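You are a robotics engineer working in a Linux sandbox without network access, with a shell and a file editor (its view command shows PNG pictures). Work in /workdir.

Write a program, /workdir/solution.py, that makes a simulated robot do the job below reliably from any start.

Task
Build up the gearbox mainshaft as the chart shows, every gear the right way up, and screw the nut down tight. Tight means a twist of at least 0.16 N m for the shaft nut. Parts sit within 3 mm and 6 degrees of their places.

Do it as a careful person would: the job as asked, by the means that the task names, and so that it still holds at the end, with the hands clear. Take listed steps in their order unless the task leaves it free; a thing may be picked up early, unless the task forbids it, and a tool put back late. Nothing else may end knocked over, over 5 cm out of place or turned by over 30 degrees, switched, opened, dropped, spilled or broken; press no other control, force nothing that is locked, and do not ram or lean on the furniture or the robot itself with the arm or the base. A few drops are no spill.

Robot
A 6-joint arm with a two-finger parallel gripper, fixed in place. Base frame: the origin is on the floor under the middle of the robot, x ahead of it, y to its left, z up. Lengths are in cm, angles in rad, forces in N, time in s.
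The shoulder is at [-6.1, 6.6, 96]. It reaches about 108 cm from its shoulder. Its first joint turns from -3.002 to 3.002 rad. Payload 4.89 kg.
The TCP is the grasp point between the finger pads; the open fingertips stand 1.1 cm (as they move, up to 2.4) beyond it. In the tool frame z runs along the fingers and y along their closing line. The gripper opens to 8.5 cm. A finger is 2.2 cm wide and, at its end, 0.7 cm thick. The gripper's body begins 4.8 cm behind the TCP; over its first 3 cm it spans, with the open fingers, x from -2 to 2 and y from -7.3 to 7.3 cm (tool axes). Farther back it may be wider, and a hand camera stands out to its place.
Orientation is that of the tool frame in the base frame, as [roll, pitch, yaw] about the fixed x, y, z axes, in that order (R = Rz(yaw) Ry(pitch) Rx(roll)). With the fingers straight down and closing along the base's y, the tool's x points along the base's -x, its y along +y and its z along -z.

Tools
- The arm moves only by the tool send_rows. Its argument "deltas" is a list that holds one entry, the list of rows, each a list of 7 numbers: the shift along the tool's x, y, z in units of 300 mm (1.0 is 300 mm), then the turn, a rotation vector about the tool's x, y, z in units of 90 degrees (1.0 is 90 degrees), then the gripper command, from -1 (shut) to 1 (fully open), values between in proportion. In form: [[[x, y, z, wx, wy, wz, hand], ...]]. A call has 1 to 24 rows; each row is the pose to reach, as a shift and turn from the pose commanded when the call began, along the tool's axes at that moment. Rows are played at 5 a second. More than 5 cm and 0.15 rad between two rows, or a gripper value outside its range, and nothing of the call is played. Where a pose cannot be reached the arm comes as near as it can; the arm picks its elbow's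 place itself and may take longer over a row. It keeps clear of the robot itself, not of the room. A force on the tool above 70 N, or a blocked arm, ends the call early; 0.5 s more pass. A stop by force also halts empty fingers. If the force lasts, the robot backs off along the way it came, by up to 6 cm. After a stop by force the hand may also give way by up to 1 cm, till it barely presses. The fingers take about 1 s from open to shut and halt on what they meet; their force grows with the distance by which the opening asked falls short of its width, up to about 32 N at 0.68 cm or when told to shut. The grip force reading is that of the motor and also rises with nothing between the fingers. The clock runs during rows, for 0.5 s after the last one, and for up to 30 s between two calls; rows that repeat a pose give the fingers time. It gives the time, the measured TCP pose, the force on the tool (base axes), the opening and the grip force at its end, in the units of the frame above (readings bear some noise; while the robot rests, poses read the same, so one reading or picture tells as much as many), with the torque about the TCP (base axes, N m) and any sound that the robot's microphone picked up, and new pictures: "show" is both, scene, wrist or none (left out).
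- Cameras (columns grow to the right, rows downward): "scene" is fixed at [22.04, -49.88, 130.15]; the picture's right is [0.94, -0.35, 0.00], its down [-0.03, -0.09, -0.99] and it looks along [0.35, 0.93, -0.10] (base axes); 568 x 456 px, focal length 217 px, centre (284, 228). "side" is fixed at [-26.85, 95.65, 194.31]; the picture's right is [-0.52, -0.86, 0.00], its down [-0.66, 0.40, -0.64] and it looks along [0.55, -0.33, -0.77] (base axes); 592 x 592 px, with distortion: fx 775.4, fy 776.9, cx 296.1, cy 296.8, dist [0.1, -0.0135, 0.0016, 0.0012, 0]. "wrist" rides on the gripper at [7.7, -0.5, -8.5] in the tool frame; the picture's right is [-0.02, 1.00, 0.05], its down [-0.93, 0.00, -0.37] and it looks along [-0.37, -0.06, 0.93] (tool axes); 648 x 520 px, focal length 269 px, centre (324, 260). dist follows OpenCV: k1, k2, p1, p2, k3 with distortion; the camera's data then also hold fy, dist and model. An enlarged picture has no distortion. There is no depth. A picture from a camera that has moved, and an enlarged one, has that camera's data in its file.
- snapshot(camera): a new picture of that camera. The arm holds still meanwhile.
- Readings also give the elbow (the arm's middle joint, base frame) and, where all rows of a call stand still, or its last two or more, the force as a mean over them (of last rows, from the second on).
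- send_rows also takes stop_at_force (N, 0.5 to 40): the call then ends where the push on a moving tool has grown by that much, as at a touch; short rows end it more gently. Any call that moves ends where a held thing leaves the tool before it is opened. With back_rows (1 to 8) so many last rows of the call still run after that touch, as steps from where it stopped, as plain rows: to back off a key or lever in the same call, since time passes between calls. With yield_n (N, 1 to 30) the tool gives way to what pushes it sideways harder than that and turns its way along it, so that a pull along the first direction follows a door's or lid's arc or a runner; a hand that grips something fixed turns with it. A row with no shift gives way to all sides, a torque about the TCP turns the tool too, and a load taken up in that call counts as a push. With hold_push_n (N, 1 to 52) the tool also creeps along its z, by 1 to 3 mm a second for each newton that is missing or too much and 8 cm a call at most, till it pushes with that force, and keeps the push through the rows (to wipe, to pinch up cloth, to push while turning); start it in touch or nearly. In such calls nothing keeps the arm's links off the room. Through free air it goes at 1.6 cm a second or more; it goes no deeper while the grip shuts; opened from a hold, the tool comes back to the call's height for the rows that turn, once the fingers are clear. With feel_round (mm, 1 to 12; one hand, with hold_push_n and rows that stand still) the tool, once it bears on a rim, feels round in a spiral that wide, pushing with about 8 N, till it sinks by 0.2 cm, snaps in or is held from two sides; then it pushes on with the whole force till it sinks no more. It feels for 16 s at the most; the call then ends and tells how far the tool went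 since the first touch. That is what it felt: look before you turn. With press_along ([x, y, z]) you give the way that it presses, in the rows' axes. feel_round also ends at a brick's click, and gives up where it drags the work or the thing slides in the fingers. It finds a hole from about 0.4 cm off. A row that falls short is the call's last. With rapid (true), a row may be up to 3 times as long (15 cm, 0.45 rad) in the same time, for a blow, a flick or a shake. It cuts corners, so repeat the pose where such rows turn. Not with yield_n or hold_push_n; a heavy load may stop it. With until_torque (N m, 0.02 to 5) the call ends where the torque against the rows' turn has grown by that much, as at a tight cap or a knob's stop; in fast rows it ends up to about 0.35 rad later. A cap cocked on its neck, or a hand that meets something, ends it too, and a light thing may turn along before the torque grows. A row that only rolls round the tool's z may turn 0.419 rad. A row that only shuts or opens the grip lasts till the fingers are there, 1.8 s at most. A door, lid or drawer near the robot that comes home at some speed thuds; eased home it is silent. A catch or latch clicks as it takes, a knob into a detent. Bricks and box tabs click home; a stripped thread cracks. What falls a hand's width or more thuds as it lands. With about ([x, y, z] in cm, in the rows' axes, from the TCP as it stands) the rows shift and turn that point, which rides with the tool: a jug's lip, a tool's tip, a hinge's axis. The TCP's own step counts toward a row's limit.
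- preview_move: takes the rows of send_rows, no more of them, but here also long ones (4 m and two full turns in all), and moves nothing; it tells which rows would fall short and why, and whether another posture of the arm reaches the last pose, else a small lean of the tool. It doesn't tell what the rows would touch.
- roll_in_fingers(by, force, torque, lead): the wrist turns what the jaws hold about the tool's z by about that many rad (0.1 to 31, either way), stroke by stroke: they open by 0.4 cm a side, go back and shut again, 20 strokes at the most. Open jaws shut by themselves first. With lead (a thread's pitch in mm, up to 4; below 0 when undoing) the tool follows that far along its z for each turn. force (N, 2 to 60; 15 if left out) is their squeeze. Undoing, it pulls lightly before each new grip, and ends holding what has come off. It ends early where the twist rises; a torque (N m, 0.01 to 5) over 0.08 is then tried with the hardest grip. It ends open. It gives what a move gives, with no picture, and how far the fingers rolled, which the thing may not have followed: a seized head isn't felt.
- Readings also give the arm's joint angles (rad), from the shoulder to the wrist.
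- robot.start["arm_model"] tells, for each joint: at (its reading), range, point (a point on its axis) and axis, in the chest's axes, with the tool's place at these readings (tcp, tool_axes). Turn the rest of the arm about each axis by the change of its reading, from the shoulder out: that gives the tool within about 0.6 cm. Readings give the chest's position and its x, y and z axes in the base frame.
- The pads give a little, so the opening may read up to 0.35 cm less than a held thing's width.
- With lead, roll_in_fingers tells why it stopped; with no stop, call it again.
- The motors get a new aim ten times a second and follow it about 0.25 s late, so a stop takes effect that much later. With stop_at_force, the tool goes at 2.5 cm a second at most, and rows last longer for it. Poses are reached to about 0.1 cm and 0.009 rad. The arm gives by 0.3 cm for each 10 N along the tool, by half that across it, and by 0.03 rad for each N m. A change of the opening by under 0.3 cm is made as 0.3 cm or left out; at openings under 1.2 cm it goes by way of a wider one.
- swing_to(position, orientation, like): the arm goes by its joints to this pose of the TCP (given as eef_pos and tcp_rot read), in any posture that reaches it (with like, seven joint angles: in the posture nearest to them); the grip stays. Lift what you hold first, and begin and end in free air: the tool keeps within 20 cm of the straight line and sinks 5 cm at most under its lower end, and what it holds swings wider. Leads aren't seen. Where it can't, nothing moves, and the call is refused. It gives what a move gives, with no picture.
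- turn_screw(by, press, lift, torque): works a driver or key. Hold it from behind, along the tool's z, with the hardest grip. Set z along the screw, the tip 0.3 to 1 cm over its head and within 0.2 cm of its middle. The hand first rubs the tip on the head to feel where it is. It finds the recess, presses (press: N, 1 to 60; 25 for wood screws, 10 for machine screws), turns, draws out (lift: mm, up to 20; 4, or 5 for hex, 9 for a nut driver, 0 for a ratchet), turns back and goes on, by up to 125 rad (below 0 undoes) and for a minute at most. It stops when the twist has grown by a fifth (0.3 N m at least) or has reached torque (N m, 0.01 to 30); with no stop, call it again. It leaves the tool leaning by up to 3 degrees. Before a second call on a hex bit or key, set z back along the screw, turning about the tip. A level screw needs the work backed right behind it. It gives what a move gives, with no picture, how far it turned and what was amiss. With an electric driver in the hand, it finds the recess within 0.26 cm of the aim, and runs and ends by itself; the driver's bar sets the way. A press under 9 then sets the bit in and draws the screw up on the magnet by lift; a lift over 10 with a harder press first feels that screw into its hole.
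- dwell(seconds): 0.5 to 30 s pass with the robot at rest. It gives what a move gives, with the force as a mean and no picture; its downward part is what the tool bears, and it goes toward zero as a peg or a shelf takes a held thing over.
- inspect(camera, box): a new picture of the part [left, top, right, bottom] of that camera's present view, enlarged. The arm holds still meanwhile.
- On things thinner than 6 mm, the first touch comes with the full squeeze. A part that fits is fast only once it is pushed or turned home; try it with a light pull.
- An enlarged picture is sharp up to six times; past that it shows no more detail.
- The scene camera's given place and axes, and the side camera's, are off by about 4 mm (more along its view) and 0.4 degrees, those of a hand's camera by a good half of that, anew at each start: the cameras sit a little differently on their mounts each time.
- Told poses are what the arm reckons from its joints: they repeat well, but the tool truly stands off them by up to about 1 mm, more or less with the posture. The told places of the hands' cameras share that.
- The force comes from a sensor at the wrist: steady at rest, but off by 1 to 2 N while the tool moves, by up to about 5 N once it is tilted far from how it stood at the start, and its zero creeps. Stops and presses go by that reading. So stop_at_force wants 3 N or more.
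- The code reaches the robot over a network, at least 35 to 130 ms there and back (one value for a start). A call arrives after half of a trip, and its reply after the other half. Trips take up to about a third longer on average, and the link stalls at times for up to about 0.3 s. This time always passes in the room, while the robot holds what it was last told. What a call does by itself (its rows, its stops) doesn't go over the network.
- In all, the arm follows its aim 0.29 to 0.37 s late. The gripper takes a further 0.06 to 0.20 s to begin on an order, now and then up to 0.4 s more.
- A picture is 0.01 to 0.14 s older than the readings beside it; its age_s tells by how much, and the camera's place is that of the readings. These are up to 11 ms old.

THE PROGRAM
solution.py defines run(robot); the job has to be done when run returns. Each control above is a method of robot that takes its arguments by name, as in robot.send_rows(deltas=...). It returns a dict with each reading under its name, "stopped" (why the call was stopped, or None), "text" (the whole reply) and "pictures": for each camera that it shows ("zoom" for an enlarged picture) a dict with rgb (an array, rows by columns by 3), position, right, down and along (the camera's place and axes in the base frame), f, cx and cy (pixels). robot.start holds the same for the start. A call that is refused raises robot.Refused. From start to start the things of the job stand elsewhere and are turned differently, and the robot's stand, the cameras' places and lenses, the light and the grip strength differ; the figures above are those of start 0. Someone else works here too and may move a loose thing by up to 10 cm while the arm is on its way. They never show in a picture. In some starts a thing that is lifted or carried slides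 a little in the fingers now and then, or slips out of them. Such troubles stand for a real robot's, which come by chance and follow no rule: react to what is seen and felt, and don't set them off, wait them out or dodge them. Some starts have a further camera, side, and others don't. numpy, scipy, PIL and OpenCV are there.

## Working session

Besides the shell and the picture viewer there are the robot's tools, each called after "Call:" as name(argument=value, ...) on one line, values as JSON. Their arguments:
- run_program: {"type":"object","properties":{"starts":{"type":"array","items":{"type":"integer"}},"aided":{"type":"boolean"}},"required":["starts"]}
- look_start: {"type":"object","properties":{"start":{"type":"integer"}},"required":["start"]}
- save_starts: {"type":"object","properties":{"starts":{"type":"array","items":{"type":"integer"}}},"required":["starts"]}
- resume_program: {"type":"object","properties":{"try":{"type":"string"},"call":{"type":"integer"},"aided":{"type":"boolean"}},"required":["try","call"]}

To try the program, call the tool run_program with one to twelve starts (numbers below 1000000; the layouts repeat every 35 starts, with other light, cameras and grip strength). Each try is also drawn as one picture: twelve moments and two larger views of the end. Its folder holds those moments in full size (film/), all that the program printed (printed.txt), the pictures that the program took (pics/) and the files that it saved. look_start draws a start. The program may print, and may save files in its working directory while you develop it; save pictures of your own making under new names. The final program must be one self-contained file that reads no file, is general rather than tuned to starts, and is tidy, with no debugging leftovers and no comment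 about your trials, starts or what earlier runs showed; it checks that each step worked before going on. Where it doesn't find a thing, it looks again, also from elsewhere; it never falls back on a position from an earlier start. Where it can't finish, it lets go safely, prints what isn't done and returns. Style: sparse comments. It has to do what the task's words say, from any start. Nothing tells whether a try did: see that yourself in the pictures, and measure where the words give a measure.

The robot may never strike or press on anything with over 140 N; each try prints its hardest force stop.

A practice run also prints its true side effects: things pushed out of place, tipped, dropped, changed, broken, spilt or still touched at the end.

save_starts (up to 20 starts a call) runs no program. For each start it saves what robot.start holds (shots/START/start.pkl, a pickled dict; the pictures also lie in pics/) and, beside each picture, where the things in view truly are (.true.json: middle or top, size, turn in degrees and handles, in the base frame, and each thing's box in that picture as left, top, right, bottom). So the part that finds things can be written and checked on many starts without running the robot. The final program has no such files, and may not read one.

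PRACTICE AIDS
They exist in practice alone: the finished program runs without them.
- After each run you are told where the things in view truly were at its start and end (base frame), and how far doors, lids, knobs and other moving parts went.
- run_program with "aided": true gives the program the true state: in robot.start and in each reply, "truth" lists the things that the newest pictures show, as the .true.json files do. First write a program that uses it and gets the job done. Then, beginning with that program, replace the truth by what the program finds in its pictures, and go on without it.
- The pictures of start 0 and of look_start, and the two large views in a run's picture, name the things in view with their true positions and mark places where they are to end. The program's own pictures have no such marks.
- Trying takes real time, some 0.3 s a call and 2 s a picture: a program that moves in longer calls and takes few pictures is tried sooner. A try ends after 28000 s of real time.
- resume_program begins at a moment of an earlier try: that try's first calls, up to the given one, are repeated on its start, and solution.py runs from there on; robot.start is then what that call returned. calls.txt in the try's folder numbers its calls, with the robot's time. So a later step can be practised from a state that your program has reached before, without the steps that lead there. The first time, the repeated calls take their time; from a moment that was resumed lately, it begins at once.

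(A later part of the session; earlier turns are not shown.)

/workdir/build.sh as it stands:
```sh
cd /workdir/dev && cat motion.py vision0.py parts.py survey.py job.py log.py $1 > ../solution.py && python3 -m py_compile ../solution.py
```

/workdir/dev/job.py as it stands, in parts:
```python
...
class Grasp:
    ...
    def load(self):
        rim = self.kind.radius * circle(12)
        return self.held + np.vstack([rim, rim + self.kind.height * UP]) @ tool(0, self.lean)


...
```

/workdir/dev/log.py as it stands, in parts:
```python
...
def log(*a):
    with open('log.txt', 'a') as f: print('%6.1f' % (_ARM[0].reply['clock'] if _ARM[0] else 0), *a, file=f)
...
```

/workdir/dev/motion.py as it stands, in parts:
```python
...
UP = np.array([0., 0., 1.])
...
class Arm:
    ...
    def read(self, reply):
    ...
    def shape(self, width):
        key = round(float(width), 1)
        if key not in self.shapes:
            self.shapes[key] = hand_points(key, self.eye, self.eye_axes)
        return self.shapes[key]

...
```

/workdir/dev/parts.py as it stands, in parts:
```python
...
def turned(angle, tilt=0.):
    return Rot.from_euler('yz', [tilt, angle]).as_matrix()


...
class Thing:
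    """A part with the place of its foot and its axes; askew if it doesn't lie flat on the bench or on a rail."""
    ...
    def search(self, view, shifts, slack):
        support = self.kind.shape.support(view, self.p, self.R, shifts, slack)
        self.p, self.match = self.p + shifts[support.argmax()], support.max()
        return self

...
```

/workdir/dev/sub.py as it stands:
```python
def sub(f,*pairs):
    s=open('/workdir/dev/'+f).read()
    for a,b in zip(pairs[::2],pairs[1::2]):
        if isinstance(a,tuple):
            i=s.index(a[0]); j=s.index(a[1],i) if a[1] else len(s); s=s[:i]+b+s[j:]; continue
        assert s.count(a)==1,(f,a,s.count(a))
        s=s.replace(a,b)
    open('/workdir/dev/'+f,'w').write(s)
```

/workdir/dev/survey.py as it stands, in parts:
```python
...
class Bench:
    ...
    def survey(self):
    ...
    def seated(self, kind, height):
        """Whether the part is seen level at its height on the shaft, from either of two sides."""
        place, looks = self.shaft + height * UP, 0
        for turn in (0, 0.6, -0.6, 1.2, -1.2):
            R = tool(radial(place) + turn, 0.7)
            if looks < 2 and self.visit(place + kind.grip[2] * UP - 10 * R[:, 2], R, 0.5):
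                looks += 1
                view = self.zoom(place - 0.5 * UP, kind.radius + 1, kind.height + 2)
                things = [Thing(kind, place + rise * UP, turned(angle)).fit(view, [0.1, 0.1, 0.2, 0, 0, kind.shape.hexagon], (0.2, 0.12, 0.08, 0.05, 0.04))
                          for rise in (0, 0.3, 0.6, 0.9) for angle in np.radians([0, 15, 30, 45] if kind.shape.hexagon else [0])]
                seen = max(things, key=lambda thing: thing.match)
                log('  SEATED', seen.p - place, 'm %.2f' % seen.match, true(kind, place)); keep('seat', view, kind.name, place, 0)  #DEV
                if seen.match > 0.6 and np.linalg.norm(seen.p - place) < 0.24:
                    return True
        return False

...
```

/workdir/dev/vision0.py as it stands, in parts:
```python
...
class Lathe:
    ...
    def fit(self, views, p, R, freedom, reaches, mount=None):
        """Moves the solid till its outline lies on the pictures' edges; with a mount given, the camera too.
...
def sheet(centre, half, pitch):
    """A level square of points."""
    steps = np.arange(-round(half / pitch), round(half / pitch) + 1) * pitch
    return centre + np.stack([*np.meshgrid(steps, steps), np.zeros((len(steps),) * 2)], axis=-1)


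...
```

```bash
cd /workdir && python3 - <<'EOF'
exec(open('dev/sub.py').read())
sub('survey.py',
"""                things = [Thing(kind, place + rise * UP, turned(angle)).fit(view, [0.1, 0.1, 0.2, 0, 0, kind.shape.hexagon], (0.2, 0.12, 0.08, 0.05, 0.04))
                          for rise in (0, 0.3, 0.6, 0.9) for angle in np.radians([0, 15, 30, 45] if kind.shape.hexagon else [0])]
                seen = max(things, key=lambda thing: thing.match)
""",
"""                things = [Thing(kind, place + rise * UP, turned(angle)).search(view, sheet(np.zeros(3), play, 0.04).reshape(-1, 3), 0.04)
                          for play in (0, 0.12) for rise in (0, 0.3, 0.6, 0.9) for angle in np.radians([0, 15, 30, 45] if kind.shape.hexagon else [0])]
                seen = max((thing.fit(view, [0.1, 0.1, 0.2, 0, 0, kind.shape.hexagon], (0.2, 0.12, 0.08, 0.05, 0.04)) for thing in things),
                           key=lambda thing: thing.match)
""")
EOF
cat > final.sh <<'EOF'
cd /workdir/dev && cat motion.py vision0.py parts.py survey.py job.py | grep -v '#DEV' | grep -v '^        self.reply = reply$' > ../solution.py && python3 -m py_compile ../solution.py
EOF
sh final.sh && python3 dev/lint.py solution.py; wc solution.py; grep -n "#" solution.py; grep -nE "\b(_o|_t|true|say|log|_tb|_TRUTH|open|pickle|truth)\b" solution.py
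```

```text
unused local pitch in grid
unused local a in hand_points
unused local b in hand_points
unused local ring in hand_points
unused local s in hand_points
unused local foot in put_chart
unused local R0 in send
unused local .0 in genexpr
unused local .0 in genexpr
unused local .0 in genexpr
unused local .0 in genexpr
unused local at in misses
unused local axes in misses
unused local .0 in genexpr
unused local .0 in genexpr
unused local .0 in genexpr
unused local .0 in genexpr
unused local top in misses
unused local .0 in genexpr
unused local .0 in genexpr
unused local height in mirrored
unused local .0 in genexpr
unused local step in settle
unused local .0 in genexpr
unused local .0 in genexpr
unused local bench in identify
unused local ray in identify
unused local shifts in identify
unused local best in identify
unused local .0 in genexpr
unused local name in tumbled
unused local field in tumbled
unused local shifts in tumbled
unused local .0 in genexpr
unused local .0 in genexpr
unused local .0 in genexpr
unused local .0 in genexpr
unused local .0 in genexpr
unused local .0 in genexpr
unused local azimuth in find_shaft
unused local azimuth in check_chart
unused local .0 in genexpr
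unused local kinds in examine
unused local .0 in genexpr
unused local depths in squares
unused local name in named
unused local .0 in genexpr
unused local .0 in genexpr
unused local .0 in genexpr
unused local .0 in genexpr
unused local seat in size_up
unused local .0 in genexpr
unused local .0 in genexpr
unused local .0 in genexpr
unused local known in seek
unused local .0 in genexpr
unused local .0 in genexpr
unused local up in bench_clearance
unused local .0 in genexpr
unused local .0 in genexpr
unused local .0 in genexpr
unused local .0 in genexpr
unused local .0 in genexpr
unused local .0 in genexpr
unused local .0 in genexpr
unused local .0 in genexpr
unused local .0 in genexpr
unused local foot in wring
unused local stir in wring
unused local .0 in genexpr
unused local .0 in genexpr
unused local .0 in genexpr
unused local kind in lay_down
unused local .0 in genexpr
unused local .0 in genexpr
unused globals {'run'}
unused attrs set()
 1560 10626 83417 solution.py
602:# The chart's order, with the height over the bench at which each part comes to rest.
1179:            # Too wide to be held by its teeth, it would swing round its boss; the fingertips brace its face.
1468:            # Pressed onto the bench, the rim stays put and the gear swings up between the pads.
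297:        return np.log(self.sample(pixels)), self.shows(pixels)
446:        r, g, b = np.moveaxis(tones - np.log(np.median(view.rgb / view.rgb[..., 1:2], axis=(0, 1))), -1, 0)
683:        across, along = (np.linalg.norm(np.log(view.sample(spots + 1.3 * way) / view.sample(spots - 1.3 * way)), axis=-1) / 1.7
842:        """Takes the open hand to a viewpoint, if it can get there."""
1127:    """As nearly upward as a part can leave the open jaws."""
```

Call:
run_program(starts=[116,117,118,119,120,121,122,123,124,125,126,127])

```text
start 116: the program ran to its end; ended at 1195 s after 530 calls; force stops 0; side effects: none; picture: runs/036_start116/film.png
truly, at the start (base frame, cm): large bearing middle [43.1, 55.2, 75.4], turned 134.0 degrees; thrust washer middle [21.9, 79.6, 76.1], turned -49.0 degrees; gear bush middle [52.4, 45.0, 76.4], turned 53.0 degrees; first gear middle [39.0, 70.7, 76.4], turned -42.0 degrees; baulk ring middle [65.8, 63.3, 75.1], turned -126.0 degrees; synchro hub middle [44.2, 82.3, 75.6], turned -52.0 degrees; baulk ring middle [23.3, 96.6, 75.1], turned 44.0 degrees; gear bush middle [71.1, 55.6, 76.4], turned -65.0 degrees; second gear middle [32.0, 61.2, 76.4], turned -63.0 degrees; thrust washer middle [27.5, 84.1, 76.1], turned -44.0 degrees; third gear middle [29.5, 72.0, 75.8], turned 66.0 degrees; wide spacer middle [48.6, 37.1, 75.5], turned 167.0 degrees; fourth gear middle [79.4, 37.2, 75.8], turned -126.0 degrees; blue shim middle [33.5, 89.6, 76.1], turned -51.0 degrees; small bearing middle [60.5, 31.7, 75.3], turned -105.0 degrees; narrow spacer middle [44.1, 40.8, 75.2], turned -70.0 degrees
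truly, at the end (base frame, cm): large bearing middle [53.0, 58.3, 79.8], turned 130.0 degrees; thrust washer middle [53.0, 58.3, 89.1], turned -49.0 degrees; gear bush middle [53.0, 58.3, 82.6], turned 61.0 degrees; first gear middle [53.0, 58.3, 82.6], turned -77.0 degrees; baulk ring middle [52.9, 58.3, 83.9], turned -179.0 degrees; synchro hub middle [53.0, 58.3, 84.9], turned -33.0 degrees; baulk ring middle [53.0, 58.3, 85.9], turned 20.0 degrees; gear bush middle [53.0, 58.3, 87.2], turned -55.0 degrees; second gear middle [53.0, 58.3, 87.2], turned -78.0 degrees; thrust washer middle [53.0, 58.3, 80.7], turned -49.0 degrees; third gear middle [52.9, 58.3, 90.4], turned 46.0 degrees; wide spacer middle [53.0, 58.3, 92.3], turned -159.0 degrees; fourth gear middle [52.9, 58.3, 94.2], turned -102.0 degrees; blue shim middle [53.0, 58.3, 95.5], turned -73.0 degrees; small bearing middle [53.0, 58.3, 96.3], turned -82.0 degrees; narrow spacer middle [53.0, 58.3, 97.4], turned -62.0 degrees
The mainshaft is built up and its nut is tight.

start 117: the program ran to its end; ended at 1417 s after 607 calls; force stops 0; side effects: none; picture: runs/036_start117/film.png
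truly, at the start (base frame, cm): large bearing middle [75.0, 44.5, 75.2], turned -144.0 degrees; thrust washer middle [24.7, 78.3, 75.9], turned -59.0 degrees; gear bush middle [47.4, 68.2, 76.2], turned -48.0 degrees; first gear middle [40.2, 48.7, 76.2], turned -28.0 degrees; baulk ring middle [25.2, 90.1, 74.9], turned 18.0 degrees; synchro hub middle [75.8, 32.1, 75.4], turned -98.0 degrees; baulk ring middle [51.8, 32.8, 74.9], turned 100.0 degrees; gear bush middle [57.4, 75.3, 76.2], turned -122.0 degrees; second gear middle [61.1, 42.1, 76.2], turned -148.0 degrees; thrust washer middle [30.4, 81.1, 75.9], turned -59.0 degrees; third gear middle [37.8, 62.5, 75.6], turned -74.0 degrees; wide spacer middle [56.6, 23.0, 75.3], turned 122.0 degrees; fourth gear middle [65.0, 31.3, 75.6], turned -169.0 degrees; blue shim middle [38.0, 86.2, 75.9], turned -59.0 degrees; small bearing middle [60.5, 56.4, 75.1], turned 42.0 degrees; narrow spacer middle [59.2, 18.5, 75.0], turned 34.0 degrees
truly, at the end (base frame, cm): large bearing middle [52.9, 52.6, 79.6], turned 134.0 degrees; thrust washer middle [52.9, 52.6, 88.9], turned -57.0 degrees; gear bush middle [52.9, 52.6, 82.4], turned -59.0 degrees; first gear middle [52.9, 52.5, 82.4], turned -32.0 degrees; baulk ring middle [52.9, 52.6, 85.7], turned -1.0 degrees; synchro hub middle [52.8, 52.6, 84.7], turned 175.0 degrees; baulk ring middle [52.9, 52.6, 83.6], turned 115.0 degrees; second gear middle [52.9, 52.6, 87.0], turned 173.0 degrees; thrust washer middle [52.9, 52.5, 80.5], turned -51.0 degrees; third gear middle [52.9, 52.6, 90.2], turned -89.0 degrees; wide spacer middle [52.9, 52.6, 92.1], turned -168.0 degrees; fourth gear middle [52.9, 52.6, 94.0], turned -149.0 degrees; blue shim middle [52.9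, 52.6, 95.3], turned -69.0 degrees; small bearing middle [52.8, 52.6, 96.1], turned -119.0 degrees; narrow spacer middle [52.9, 52.6, 97.2], turned -28.0 degrees; fifth gear middle [52.9, 52.5, 98.8], turned -143.0 degrees
synchro hub: it is not in the fingers; trying again
narrow spacer: it is not in the fingers; trying again
The mainshaft is built up and its nut is tight.

start 118: the program ran to its end; ended at 1405 s after 621 calls; force stops 0; side effects: none; picture: runs/036_start118/film.png
truly, at the start (base frame, cm): large bearing middle [46.8, 63.5, 75.6], turned -158.0 degrees; thrust washer middle [46.4, 74.2, 76.3], turned -75.0 degrees; gear bush middle [52.8, 37.2, 76.6], turned 65.0 degrees; first gear middle [54.4, 52.7, 76.6], turned -50.0 degrees; baulk ring middle [64.6, 1.3, 75.3], turned 146.0 degrees; synchro hub middle [68.1, 70.1, 75.8], turned -90.0 degrees; baulk ring middle [64.6, 55.2, 75.3], turned -150.0 degrees; gear bush middle [52.7, 87.8, 76.6], turned 76.0 degrees; second gear middle [64.3, 28.0, 76.6], turned -130.0 degrees; thrust washer middle [54.2, 75.8, 76.3], turned -76.0 degrees; third gear middle [81.9, 13.4, 76.0], turned -33.0 degrees; wide spacer middle [52.7, 31.7, 75.7], turned -141.0 degrees; fourth gear middle [87.6, 32.2, 76.0], turned 67.0 degrees; blue shim middle [61.8, 78.0, 76.3], turned -75.0 degrees; small bearing middle [78.6, 38.4, 75.5], turned -12.0 degrees; narrow spacer middle [76.2, 31.6, 75.4], turned -142.0 degrees
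truly, at the end (base frame, cm): large bearing middle [66.7, 41.6, 80.0], turned -180.0 degrees; thrust washer middle [66.7, 41.6, 80.9], turned -72.0 degrees; gear bush middle [66.7, 41.6, 82.8], turned 37.0 degrees; first gear middle [66.7, 41.6, 82.8], turned -62.0 degrees; baulk ring middle [66.7, 41.6, 86.1], turned -174.0 degrees; synchro hub middle [66.7, 41.6, 85.1], turned -85.0 degrees; baulk ring middle [66.7, 41.6, 84.0], turned -96.0 degrees; gear bush middle [66.7, 41.6, 87.4], turned 44.0 degrees; second gear middle [66.7, 41.6, 87.4], turned -147.0 degrees; thrust washer middle [66.8, 41.6, 89.3], turned -95.0 degrees; third gear middle [66.7, 41.6, 90.6], turned 18.0 degrees; wide spacer middle [66.7, 41.6, 92.5], turned -138.0 degrees; fourth gear middle [66.7, 41.6, 94.4], turned 71.0 degrees; blue shim middle [66.7, 41.6, 95.7], turned -74.0 degrees; small bearing middle [66.7, 41.6, 96.5], turned -56.0 degrees; narrow spacer middle [66.7, 41.6, 97.6], turned -133.0 degrees
thrust washer: it is not in the fingers; trying again
fifth gear: it is not in the fingers; trying again
The mainshaft is built up and its nut is tight.

start 119: the program ran to its end; ended at 1210 s after 535 calls; force stops 0; side effects: none; picture: runs/036_start119/film.png
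truly, at the start (base frame, cm): large bearing middle [78.8, 37.4, 74.5], turned 133.0 degrees; thrust washer middle [35.3, 74.8, 75.2], turned -57.0 degrees; gear bush middle [59.4, 22.4, 75.5], turned 39.0 degrees; first gear middle [55.5, 32.5, 75.5], turned -73.0 degrees; baulk ring middle [40.2, 29.5, 74.2], turned 75.0 degrees; synchro hub middle [32.0, 48.6, 74.7], turned -82.0 degrees; baulk ring middle [57.7, 52.7, 74.2], turned 32.0 degrees; gear bush middle [50.9, 57.3, 75.5], turned -120.0 degrees; second gear middle [40.5, 51.0, 75.5], turned 159.0 degrees; thrust washer middle [30.2, 71.5, 75.2], turned -59.0 degrees; third gear middle [36.1, 64.3, 74.9], turned -83.0 degrees; wide spacer middle [76.8, 22.2, 74.6], turned -110.0 degrees; fourth gear middle [35.2, 38.7, 74.9], turned -167.0 degrees; blue shim middle [20.9, 66.6, 75.2], turned -59.0 degrees; small bearing middle [70.6, 26.6, 74.4], turned -124.0 degrees; narrow spacer middle [56.3, 8.5, 74.3], turned 38.0 degrees
truly, at the end (base frame, cm): large bearing middle [51.3, 41.6, 78.9], turned 144.0 degrees; thrust washer middle [51.4, 41.7, 88.2], turned -67.0 degrees; gear bush middle [51.3, 41.6, 86.3], turned 60.0 degrees; first gear middle [51.3, 41.6, 81.7], turned -64.0 degrees; baulk ring middle [51.3, 41.6, 85.0], turned 81.0 degrees; synchro hub middle [51.3, 41.6, 84.0], turned -108.0 degrees; baulk ring middle [51.3, 41.6, 83.0], turned -106.0 degrees; gear bush middle [51.3, 41.6, 81.7], turned -89.0 degrees; second gear middle [51.3, 41.6, 86.3], turned 180.0 degrees; thrust washer middle [51.3, 41.6, 79.8], turned -63.0 degrees; third gear middle [51.3, 41.6, 89.5], turned -108.0 degrees; wide spacer middle [51.3, 41.6, 91.4], turned -87.0 degrees; fourth gear middle [51.3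, 41.6, 93.3], turned -174.0 degrees; blue shim middle [51.3, 41.6, 94.6], turned -97.0 degrees; small bearing middle [51.4, 41.6, 95.4], turned -106.0 degrees; narrow spacer middle [51.4, 41.6, 96.5], turned 74.0 degrees
The mainshaft is built up and its nut is tight.

start 120: the program ran to its end; ended at 1260 s after 529 calls; force stops 0; side effects: none; picture: runs/036_start120/film.png
truly, at the start (base frame, cm): large bearing middle [15.4, 57.6, 75.0], turned -120.0 degrees; thrust washer middle [-7.1, 93.3, 75.7], turned -29.0 degrees; gear bush middle [32.1, 75.2, 76.0], turned 175.0 degrees; first gear middle [40.2, 71.9, 76.0], turned 127.0 degrees; baulk ring middle [30.8, 50.3, 74.8], turned -67.0 degrees; synchro hub middle [-3.9, 78.2, 75.2], turned -114.0 degrees; baulk ring middle [-22.4, 89.0, 74.8], turned -135.0 degrees; gear bush middle [-12.5, 75.2, 76.0], turned 8.0 degrees; second gear middle [40.3, 51.9, 76.0], turned 131.0 degrees; thrust washer middle [-10.7, 88.6, 75.7], turned -37.0 degrees; third gear middle [25.4, 56.1, 75.4], turned -32.0 degrees; wide spacer middle [9.9, 74.1, 75.1], turned -62.0 degrees; fourth gear middle [2.0, 67.4, 75.4], turned 66.0 degrees; blue shim middle [-13.4, 83.3, 75.7], turned -50.0 degrees; small bearing middle [50.8, 43.3, 74.9], turned 143.0 degrees; narrow spacer middle [2.9, 85.7, 74.8], turned 73.0 degrees
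truly, at the end (base frame, cm): large bearing middle [21.8, 70.7, 79.4], turned -121.0 degrees; thrust washer middle [21.8, 70.8, 80.3], turned -3.0 degrees; gear bush middle [21.7, 70.7, 82.2], turned 133.0 degrees; first gear middle [21.7, 70.7, 82.2], turned 138.0 degrees; baulk ring middle [21.7, 70.8, 83.5], turned 19.0 degrees; synchro hub middle [21.7, 70.7, 84.5], turned -107.0 degrees; baulk ring middle [21.8, 70.7, 85.6], turned -167.0 degrees; gear bush middle [21.8, 70.8, 86.8], turned -19.0 degrees; second gear middle [21.8, 70.7, 86.8], turned 153.0 degrees; thrust washer middle [21.7, 70.7, 88.7], turned -14.0 degrees; third gear middle [21.7, 70.7, 90.0], turned -22.0 degrees; wide spacer middle [21.7, 70.7, 91.9], turned 5.0 degrees; fourth gear middle [21.7, 70.7, 93.8], turned 51.0 degrees; blue shim middle [21.7, 70.8, 95.1], turned -58.0 degrees; small bearing middle [21.7, 70.7, 95.9], turned -77.0 degrees; narrow spacer middle [21.7, 70.7, 97.0], turned 56.0 degrees
The mainshaft is built up and its nut is tight.

start 121: the program ran to its end; ended at 1227 s after 532 calls; force stops 0; side effects: none; picture: runs/036_start121/film.png
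truly, at the start (base frame, cm): large bearing middle [63.4, -58.0, 75.6], turned -27.0 degrees; thrust washer middle [86.7, -19.8, 76.3], turned -135.0 degrees; gear bush middle [84.0, -8.6, 76.6], turned 145.0 degrees; first gear middle [64.3, -32.1, 76.6], turned -122.0 degrees; baulk ring middle [72.5, -44.9, 75.3], turned -139.0 degrees; synchro hub middle [41.2, -51.1, 75.8], turned 17.0 degrees; baulk ring middle [96.9, -15.6, 75.3], turned -161.0 degrees; gear bush middle [44.5, -45.3, 76.6], turned -158.0 degrees; second gear middle [51.9, -57.2, 76.6], turned -139.0 degrees; thrust washer middle [79.4, -14.2, 76.3], turned -125.0 degrees; third gear middle [63.1, -75.0, 76.0], turned -133.0 degrees; wide spacer middle [48.1, -34.3, 75.7], turned 164.0 degrees; fourth gear middle [53.9, -37.0, 76.0], turned 154.0 degrees; blue shim middle [34.4, -68.6, 76.3], turned -121.0 degrees; small bearing middle [37.7, -61.3, 75.5], turned 143.0 degrees; narrow spacer middle [30.5, -62.2, 75.4], turned -73.0 degrees
truly, at the end (base frame, cm): large bearing middle [59.5, -44.9, 80.0], turned -121.0 degrees; thrust washer middle [59.5, -44.9, 89.3], turned -150.0 degrees; gear bush middle [59.4, -44.9, 87.4], turned 112.0 degrees; first gear middle [59.5, -44.9, 82.8], turned -133.0 degrees; baulk ring middle [59.4, -44.9, 84.0], turned -48.0 degrees; synchro hub middle [59.4, -44.9, 85.1], turned 33.0 degrees; baulk ring middle [59.4, -44.9, 86.1], turned -167.0 degrees; gear bush middle [59.5, -44.9, 82.8], turned -119.0 degrees; second gear middle [59.4, -44.9, 87.4], turned -135.0 degrees; thrust washer middle [59.4, -44.8, 80.9], turned -141.0 degrees; third gear middle [59.4, -44.9, 90.6], turned -130.0 degrees; wide spacer middle [59.4, -44.9, 92.5], turned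 152.0 degrees; fourth gear middle [59.4, -44.9, 94.4], turned 147.0 degrees; blue shim middle [59.5, -44.9, 95.7], turned -131.0 degrees; small bearing middle [59.4, -44.9, 96.5], turned 166.0 degrees; narrow spacer middle [59.5, -44.8, 97.6], turned -41.0 degrees
The mainshaft is built up and its nut is tight.

start 122: the program ran to its end; ended at 1192 s after 527 calls; force stops 0; side effects: none; picture: runs/036_start122/film.png
truly, at the start (base frame, cm): large bearing middle [20.2, 72.0, 74.4], turned -61.0 degrees; thrust washer middle [14.0, 77.1, 75.1], turned -45.0 degrees; gear bush middle [18.2, 66.1, 75.4], turned -41.0 degrees; first gear middle [36.6, 66.6, 75.4], turned -60.0 degrees; baulk ring middle [39.2, 51.5, 74.2], turned -134.0 degrees; synchro hub middle [28.2, 58.8, 74.6], turned 45.0 degrees; baulk ring middle [45.9, 75.1, 74.2], turned 103.0 degrees; gear bush middle [76.3, 48.4, 75.4], turned 20.0 degrees; second gear middle [52.8, 37.1, 75.4], turned 54.0 degrees; thrust washer middle [18.7, 81.5, 75.1], turned -46.0 degrees; third gear middle [61.0, 51.3, 74.8], turned 105.0 degrees; wide spacer middle [54.4, 22.2, 74.5], turned 2.0 degrees; fourth gear middle [71.9, 58.0, 74.8], turned -12.0 degrees; blue shim middle [23.7, 85.2, 75.1], turned -55.0 degrees; small bearing middle [51.8, 67.7, 74.3], turned -5.0 degrees; narrow spacer middle [34.0, 45.0, 74.2], turned 115.0 degrees
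truly, at the end (base frame, cm): large bearing middle [46.2, 56.6, 78.8], turned -86.0 degrees; thrust washer middle [46.3, 56.7, 88.1], turned -50.0 degrees; gear bush middle [46.2, 56.6, 81.6], turned -71.0 degrees; first gear middle [46.2, 56.6, 81.6], turned -70.0 degrees; baulk ring middle [46.2, 56.6, 82.9], turned -135.0 degrees; synchro hub middle [46.2, 56.7, 83.9], turned 32.0 degrees; baulk ring middle [46.3, 56.6, 85.0], turned 149.0 degrees; gear bush middle [46.2, 56.6, 86.2], turned 37.0 degrees; second gear middle [46.2, 56.6, 86.2], turned 71.0 degrees; thrust washer middle [46.2, 56.6, 79.7], turned -46.0 degrees; third gear middle [46.2, 56.6, 89.4], turned 81.0 degrees; wide spacer middle [46.2, 56.6, 91.3], turned 34.0 degrees; fourth gear middle [46.2, 56.6, 93.2], turned -2.0 degrees; blue shim middle [46.2, 56.7, 94.5], turned -81.0 degrees; small bearing middle [46.2, 56.6, 95.3], turned -114.0 degrees; narrow spacer middle [46.2, 56.7, 96.4], turned 116.0 degrees
The mainshaft is built up and its nut is tight.

start 123: the program ran to its end; ended at 1199 s after 519 calls; force stops 0; side effects: none; picture: runs/036_start123/film.png
truly, at the start (base frame, cm): large bearing middle [33.4, 55.9, 75.3], turned -103.0 degrees; thrust washer middle [37.4, 72.0, 76.0], turned -77.0 degrees; gear bush middle [42.3, 56.8, 76.3], turned -168.0 degrees; first gear middle [67.4, 31.0, 76.3], turned -66.0 degrees; baulk ring middle [79.2, 32.3, 75.0], turned -164.0 degrees; synchro hub middle [69.5, 17.0, 75.5], turned -58.0 degrees; baulk ring middle [59.4, -3.8, 75.0], turned -33.0 degrees; gear bush middle [44.5, 33.0, 76.3], turned 144.0 degrees; second gear middle [87.0, 28.8, 76.3], turned -76.0 degrees; thrust washer middle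 [45.2, 73.8, 76.0], turned -77.0 degrees; third gear middle [53.5, 51.7, 75.7], turned -101.0 degrees; wide spacer middle [43.8, 21.1, 75.4], turned 131.0 degrees; fourth gear middle [43.8, 47.8, 75.7], turned -4.0 degrees; blue shim middle [52.5, 75.4, 76.0], turned -77.0 degrees; small bearing middle [51.1, 61.8, 75.2], turned -16.0 degrees; narrow spacer middle [37.1, 41.3, 75.1], turned 98.0 degrees
truly, at the end (base frame, cm): large bearing middle [56.1, 38.8, 79.7], turned -130.0 degrees; thrust washer middle [56.1, 38.8, 89.0], turned -68.0 degrees; gear bush middle [56.1, 38.8, 87.1], turned 172.0 degrees; first gear middle [56.1, 38.9, 82.5], turned -56.0 degrees; baulk ring middle [56.1, 38.9, 83.7], turned -152.0 degrees; synchro hub middle [56.1, 38.8, 84.8], turned -35.0 degrees; baulk ring middle [56.1, 38.8, 85.8], turned 11.0 degrees; gear bush middle [56.1, 38.9, 82.5], turned 148.0 degrees; second gear middle [56.1, 38.8, 87.1], turned -61.0 degrees; thrust washer middle [56.1, 38.8, 80.6], turned -76.0 degrees; third gear middle [56.1, 38.8, 90.3], turned -63.0 degrees; wide spacer middle [56.1, 38.8, 92.2], turned 152.0 degrees; fourth gear middle [56.1, 38.8, 94.1], turned -17.0 degrees; blue shim middle [56.1, 38.8, 95.4], turned -73.0 degrees; small bearing middle [56.1, 38.8, 96.2], turned -34.0 degrees; narrow spacer middle [56.1, 38.8, 97.3], turned 85.0 degrees
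The mainshaft is built up and its nut is tight.

start 124: the program ran to its end; ended at 1379 s after 612 calls; force stops 0; side effects: none; picture: runs/036_start124/film.png
truly, at the start (base frame, cm): large bearing middle [65.9, 59.0, 74.1], turned 127.0 degrees; thrust washer middle [3.5, 82.5, 74.8], turned -40.0 degrees; gear bush middle [35.6, 44.9, 75.1], turned -134.0 degrees; first gear middle [26.6, 72.6, 75.0], turned 61.0 degrees; baulk ring middle [27.7, 56.0, 73.8], turned -128.0 degrees; synchro hub middle [8.2, 71.7, 74.3], turned -88.0 degrees; baulk ring middle [23.9, 84.7, 73.8], turned -52.0 degrees; gear bush middle [51.8, 69.1, 75.1], turned 32.0 degrees; second gear middle [45.6, 51.6, 75.0], turned -170.0 degrees; thrust washer middle [10.1, 88.7, 74.8], turned -45.0 degrees; third gear middle [54.4, 57.1, 74.5], turned 0.0 degrees; wide spacer middle [40.7, 73.6, 74.2], turned -148.0 degrees; fourth gear middle [30.9, 80.8, 74.5], turned 3.0 degrees; blue shim middle [14.1, 93.5, 74.8], turned -44.0 degrees; small bearing middle [21.1, 62.5, 74.0], turned -72.0 degrees; narrow spacer middle [53.7, 28.8, 73.9], turned -51.0 degrees
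truly, at the end (base frame, cm): large bearing middle [37.1, 64.8, 78.5], turned 137.0 degrees; thrust washer middle [37.1, 64.9, 87.8], turned -16.0 degrees; gear bush middle [37.1, 64.8, 85.9], turned -114.0 degrees; first gear middle [37.2, 64.8, 81.2], turned 50.0 degrees; baulk ring middle [37.1, 64.8, 82.5], turned -130.0 degrees; synchro hub middle [37.1, 64.8, 83.6], turned -111.0 degrees; baulk ring middle [37.1, 64.9, 84.6], turned -19.0 degrees; gear bush middle [37.2, 64.8, 81.3], turned 30.0 degrees; second gear middle [37.1, 64.8, 85.8], turned -158.0 degrees; thrust washer middle [37.1, 64.8, 79.4], turned -43.0 degrees; third gear middle [37.1, 64.8, 89.1], turned 14.0 degrees; wide spacer middle [37.1, 64.8, 91.0], turned 84.0 degrees; fourth gear middle [37.1, 64.8, 92.9], turned -14.0 degrees; blue shim middle [37.1, 64.8, 94.2], turned -67.0 degrees; small bearing middle [37.1, 64.8, 95.0], turned -85.0 degrees; narrow spacer middle [37.1, 64.8, 96.1], turned -8.0 degrees
gear bush: it is not in the fingers; trying again
thrust washer: it is not in the fingers; trying again
narrow spacer: it is not in the fingers; trying again
The mainshaft is built up and its nut is tight.

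start 125: the program ran to its end; ended at 1323 s after 598 calls; force stops 0; side effects: none; picture: runs/036_start125/film.png
truly, at the start (base frame, cm): large bearing middle [14.5, 48.4, 74.5], turned 57.0 degrees; thrust washer middle [-1.2, 68.4, 75.2], turned -44.0 degrees; gear bush middle [24.2, 75.5, 75.5], turned 2.0 degrees; first gear middle [23.7, 61.1, 75.5], turned 25.0 degrees; baulk ring middle [64.0, 36.8, 74.2], turned 92.0 degrees; synchro hub middle [48.4, 43.9, 74.7], turned -140.0 degrees; baulk ring middle [6.4, 62.5, 74.2], turned -28.0 degrees; gear bush middle [-5.9, 81.7, 75.5], turned 173.0 degrees; second gear middle [34.3, 33.7, 75.5], turned -5.0 degrees; thrust washer middle [4.8, 74.8, 75.2], turned -42.0 degrees; third gear middle [45.0, 27.5, 74.9], turned -55.0 degrees; wide spacer middle [61.3, 58.9, 74.6], turned -42.0 degrees; fourth gear middle [25.3, 46.6, 74.9], turned -40.0 degrees; blue shim middle [8.3, 78.5, 75.2], turned -55.0 degrees; small bearing middle [44.7, 54.7, 74.4], turned 106.0 degrees; narrow spacer middle [14.6, 69.4, 74.3], turned 58.0 degrees
truly, at the end (base frame, cm): large bearing middle [33.2, 52.0, 78.9], turned 42.0 degrees; thrust washer middle [33.3, 52.1, 88.2], turned -46.0 degrees; gear bush middle [33.2, 52.0, 81.7], turned 68.0 degrees; first gear middle [33.1, 52.0, 81.7], turned 12.0 degrees; baulk ring middle [33.2, 52.1, 85.0], turned 120.0 degrees; synchro hub middle [33.2, 52.1, 84.0], turned -103.0 degrees; baulk ring middle [33.2, 52.1, 82.9], turned -56.0 degrees; gear bush middle [33.2, 52.0, 86.3], turned 134.0 degrees; second gear middle [33.2, 52.1, 86.3], turned 19.0 degrees; thrust washer middle [33.2, 52.0, 79.8], turned -46.0 degrees; third gear middle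 [33.2, 52.0, 89.5], turned 7.0 degrees; wide spacer middle [33.2, 52.1, 91.4], turned -37.0 degrees; fourth gear middle [33.2, 52.0, 93.3], turned -16.0 degrees; blue shim middle [33.2, 52.0, 94.6], turned -49.0 degrees; small bearing middle [33.2, 52.1, 95.4], turned -42.0 degrees; narrow spacer middle [33.2, 52.0, 96.5], turned 43.0 degrees
gear bush: it is not in the fingers; trying again
third gear: it is not in the fingers; trying again
fourth gear: it is not in the fingers; trying again
The mainshaft is built up and its nut is tight.

start 126: the program ran to its end; ended at 1216 s after 519 calls; force stops 0; side effects: none; picture: runs/036_start126/film.png
truly, at the start (base frame, cm): large bearing middle [57.1, 62.8, 75.2], turned -56.0 degrees; thrust washer middle [23.7, 69.0, 75.9], turned -44.0 degrees; gear bush middle [74.9, 53.6, 76.2], turned -124.0 degrees; first gear middle [62.6, 42.5, 76.2], turned -36.0 degrees; baulk ring middle [88.9, 15.1, 74.9], turned -90.0 degrees; synchro hub middle [35.2, 72.7, 75.4], turned 8.0 degrees; baulk ring middle [69.6, 18.4, 74.9], turned -156.0 degrees; gear bush middle [80.8, 35.4, 76.2], turned -8.0 degrees; second gear middle [70.0, 28.8, 76.2], turned 179.0 degrees; thrust washer middle [28.5, 75.0, 75.9], turned -47.0 degrees; third gear middle [43.8, 55.4, 75.6], turned -170.0 degrees; wide spacer middle [83.2, 50.9, 75.3], turned 55.0 degrees; fourth gear middle [35.8, 49.9, 75.6], turned 92.0 degrees; blue shim middle [33.4, 79.5, 75.9], turned -44.0 degrees; small bearing middle [47.2, 37.3, 75.1], turned 19.0 degrees; narrow spacer middle [54.4, 31.5, 75.0], turned 50.0 degrees
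truly, at the end (base frame, cm): large bearing middle [56.3, 50.7, 79.6], turned -69.0 degrees; thrust washer middle [56.3, 50.8, 88.9], turned -53.0 degrees; gear bush middle [56.3, 50.8, 82.4], turned -160.0 degrees; first gear middle [56.2, 50.8, 82.4], turned -28.0 degrees; baulk ring middle [56.3, 50.8, 85.7], turned -57.0 degrees; synchro hub middle [56.3, 50.8, 84.7], turned -51.0 degrees; baulk ring middle [56.3, 50.8, 83.6], turned -126.0 degrees; gear bush middle [56.3, 50.8, 87.0], turned 24.0 degrees; second gear middle [56.3, 50.8, 87.0], turned -160.0 degrees; thrust washer middle [56.3, 50.8, 80.5], turned -50.0 degrees; third gear middle [56.3, 50.8, 90.2], turned -137.0 degrees; wide spacer middle [56.3, 50.8, 92.1], turned 57.0 degrees; fourth gear middle [56.3, 50.8, 94.0], turned 81.0 degrees; blue shim middle [56.3, 50.8, 95.3], turned -64.0 degrees; small bearing middle [56.3, 50.8, 96.1], turned 25.0 degrees; narrow spacer middle [56.3, 50.8, 97.2], turned 65.0 degrees
The mainshaft is built up and its nut is tight.

start 127: the program ran to its end; ended at 1222 s after 519 calls; force stops 0; side effects: none; picture: runs/036_start127/film.png
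truly, at the start (base frame, cm): large bearing middle [42.4, 55.7, 75.2], turned -143.0 degrees; thrust washer middle [42.7, 75.1, 75.9], turned -78.0 degrees; gear bush middle [84.9, 27.1, 76.2], turned 92.0 degrees; first gear middle [59.8, 52.6, 76.2], turned -49.0 degrees; baulk ring middle [41.9, 82.4, 74.9], turned -109.0 degrees; synchro hub middle [46.0, 63.9, 75.4], turned -151.0 degrees; baulk ring middle [68.9, -5.0, 74.9], turned -159.0 degrees; gear bush middle [50.7, 87.1, 76.2], turned -27.0 degrees; second gear middle [61.5, 28.4, 76.2], turned -63.0 degrees; thrust washer middle [51.6, 77.2, 75.9], turned -80.0 degrees; third gear middle [74.6, 17.1, 75.6], turned -59.0 degrees; wide spacer middle [69.0, 27.0, 75.3], turned 117.0 degrees; fourth gear middle [56.2, 16.0, 75.6], turned -161.0 degrees; blue shim middle [57.8, 78.4, 75.9], turned -78.0 degrees; small bearing middle [44.4, 40.9, 75.1], turned -141.0 degrees; narrow spacer middle [63.5, 71.1, 75.0], turned 173.0 degrees
truly, at the end (base frame, cm): large bearing middle [61.2, 41.8, 79.6], turned -163.0 degrees; thrust washer middle [61.3, 41.8, 88.9], turned -64.0 degrees; gear bush middle [61.3, 41.8, 82.4], turned 104.0 degrees; first gear middle [61.3, 41.8, 82.4], turned -42.0 degrees; baulk ring middle [61.2, 41.8, 83.7], turned -162.0 degrees; synchro hub middle [61.2, 41.8, 84.7], turned -172.0 degrees; baulk ring middle [61.2, 41.7, 85.7], turned -116.0 degrees; gear bush middle [61.2, 41.8, 87.0], turned -56.0 degrees; second gear middle [61.2, 41.8, 87.0], turned -80.0 degrees; thrust washer middle [61.2, 41.8, 80.5], turned -71.0 degrees; third gear middle [61.2, 41.8, 90.2], turned -34.0 degrees; wide spacer middle [61.2, 41.8, 92.1], turned 116.0 degrees; fourth gear middle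 [61.2, 41.8, 94.0], turned -138.0 degrees; blue shim middle [61.2, 41.8, 95.3], turned -66.0 degrees; small bearing middle [61.2, 41.8, 96.1], turned -148.0 degrees; narrow spacer middle [61.2, 41.8, 97.2], turned -169.0 degrees
The mainshaft is built up and its nut is tight.
```

```bash
cd /workdir && ls runs/036_start116 runs/036_start116/film; ls runs/036_start116/pics | tail -8; ls runs/036_start116/pics | wc -l; tail -12 runs/036_start116/calls.txt | cut -c1-400; for s in $(seq 116 127); do echo $s $(grep -c roll_in runs/036_start$s/calls.txt); done
```

```text
runs/036_start116:
calls.txt
film
film.png
pics
printed.txt
solution.py

runs/036_start116/film:
00_0s.png
01_36s.png
02_84s.png
03_121s.png
04_176s.png
05_255s.png
06_396s.png
07_553s.png
08_726s.png
09_860s.png
10_1008s.png
11_1195s.png
562_zoom.json
562_zoom.png
564_zoom.json
564_zoom.png
572_zoom.json
572_zoom.png
586_zoom.json
586_zoom.png
268
519 1016.0 s send_rows
520 1017.3 s send_rows
521 1083.2 s roll_in_fingers
522 1084.6 s send_rows
523 1148.0 s roll_in_fingers
524 1149.4 s send_rows
525 1184.0 s roll_in_fingers
526 1185.6 s send_rows
527 1187.5 s send_rows
528 1189.9 s send_rows
529 1190.0 s inspect
530 1195.1 s send_rows
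116 3
117 3
118 3
119 3
120 3
121 3
122 3
123 3
124 3
125 3
126 3
127 3
```

View /workdir/runs/036_start117/film.png

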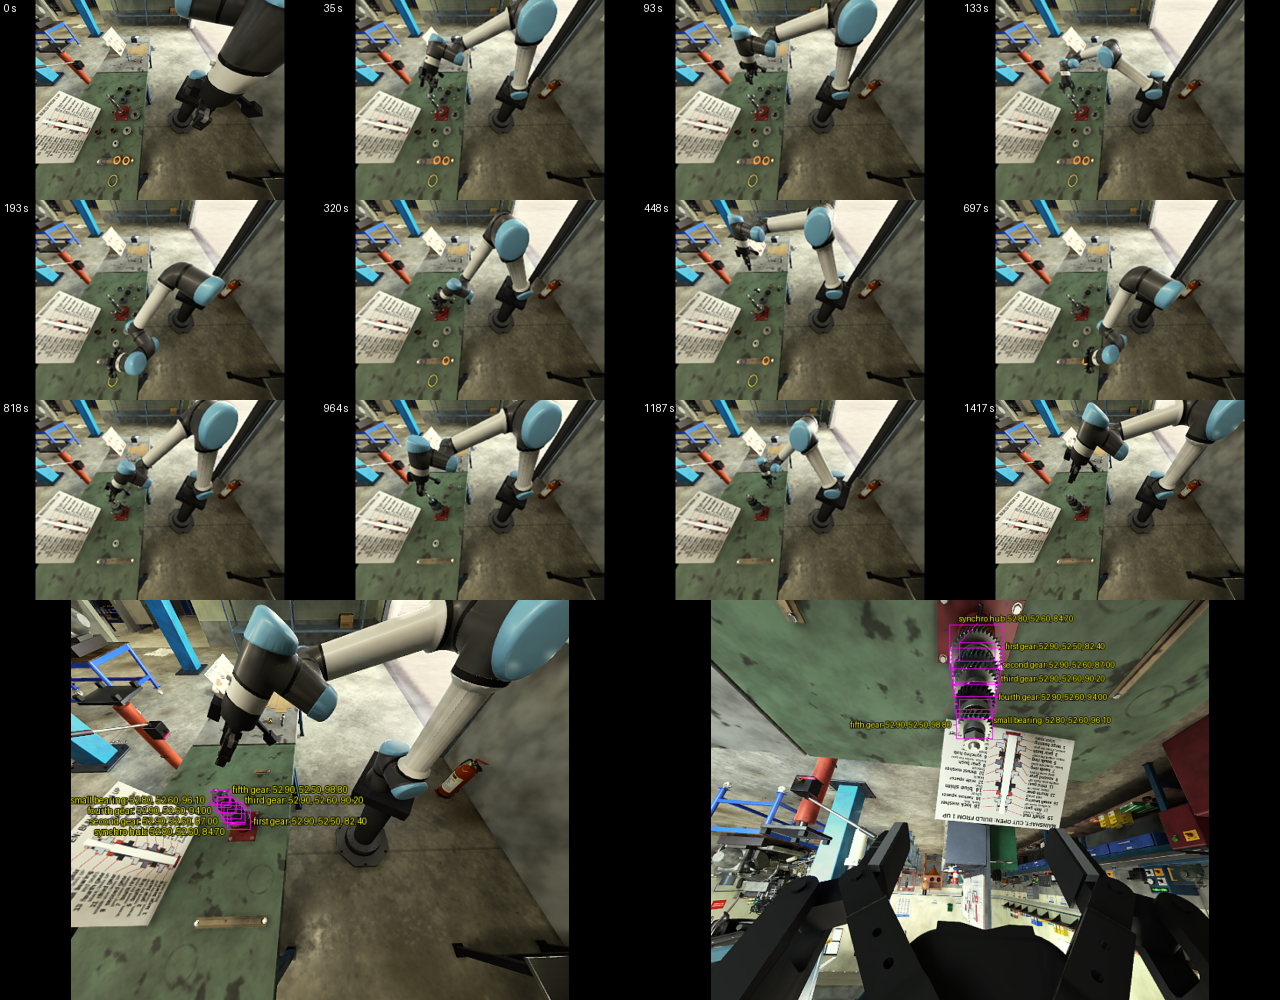

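```bash
cd /workdir && cat runs/036_start116/pics/586_zoom.json; cat > dev/seatshots.py <<'EOF'
import sys, glob, json, numpy as np
from PIL import Image, ImageDraw
S = {116:(53.0,58.3,74.7),117:(52.9,52.6,74.5),118:(66.7,41.6,74.9),119:(51.3,41.6,73.8),120:(21.75,70.7,74.3),121:(59.45,-44.9,74.9),
     122:(46.2,56.6,73.7),123:(56.1,38.8,74.6),124:(37.1,64.8,73.4),125:(33.2,52.0,73.8),126:(56.3,50.8,74.5),127:(61.2,41.8,74.5)}
want = [('first',6.2,3.4,4.55),('bush2',10.8,3.4,1.7),('second',10.8,3.4,3.95),('third',14.6,2.2,3.55),('fourth',18.4,2.2,3.05),('fifth',23.2,2.2,2.55),('nut',26,1.3,1.35)]
def shots(s):
    out = []
    for j in sorted(glob.glob(f'runs/036_start{s}/pics/*_zoom.json')):
        c = json.load(open(j)); c = c.get('camera', c)
        out.append((j, c))
    return out
W, H = 226, 182
for part, starts in enumerate((range(116,122), range(122,128))):
    M = Image.new('RGB', (W*len(want), H*6))
    for r, s in enumerate(starts):
        sh = shots(s)
        for k, (n, seat, h, rad) in enumerate(want):
            best = None
            for j, c in sh:
                eye = np.array(c['position']); A = np.array([c['right'], c['down'], c['along']])
                a = np.arange(12)*np.pi/6
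                rim = np.array(S[s]) + np.c_[(rad+1)*np.cos(a), (rad+1)*np.sin(a), np.full(12, seat-0.5)]
                d = (np.vstack([rim, rim+[0,0,h+2]]) - eye) @ A.T
                if d[:,2].min() < 3 or d[:,2].mean() > 26: continue
                px = np.array([c['cx'], c['cy']]) + c['f']*d[:,:2]/d[:,2:]
                w, hh = Image.open(j[:-4]+'png').size
                err = np.linalg.norm((px.min(0)+px.max(0))/2 - [w/2, hh/2])/hh + abs(np.log((np.ptp(px,axis=0)/[w,hh]).max()))
                if best is None or err < best[0] + 0.01: best = (err, j)
            im = Image.open(best[1][:-4]+'png').convert('RGB').rotate(180).resize((W,H), Image.LANCZOS)
            im = im.point(lambda v: 255*(v/255)**0.7)
            ImageDraw.Draw(im).text((3,3), f'{s} {n} {best[1].split("/")[-1][:3]}', fill='yellow')
            M.paste(im, (k*W, r*H))
    M.save(f'/tmp/seat{part}.png')
EOF
python3 dev/seatshots.py
```

```text
{"position": [39.76, 46.42, 110.42], "right": [-0.6702, 0.7373, -0.0844], "down": [0.3134, 0.3843, 0.8684], "along": [0.6728, 0.5556, -0.4886], "f": 1353.0, "cx": 282.2, "cy": 179.3, "age_s": 0.109}
```

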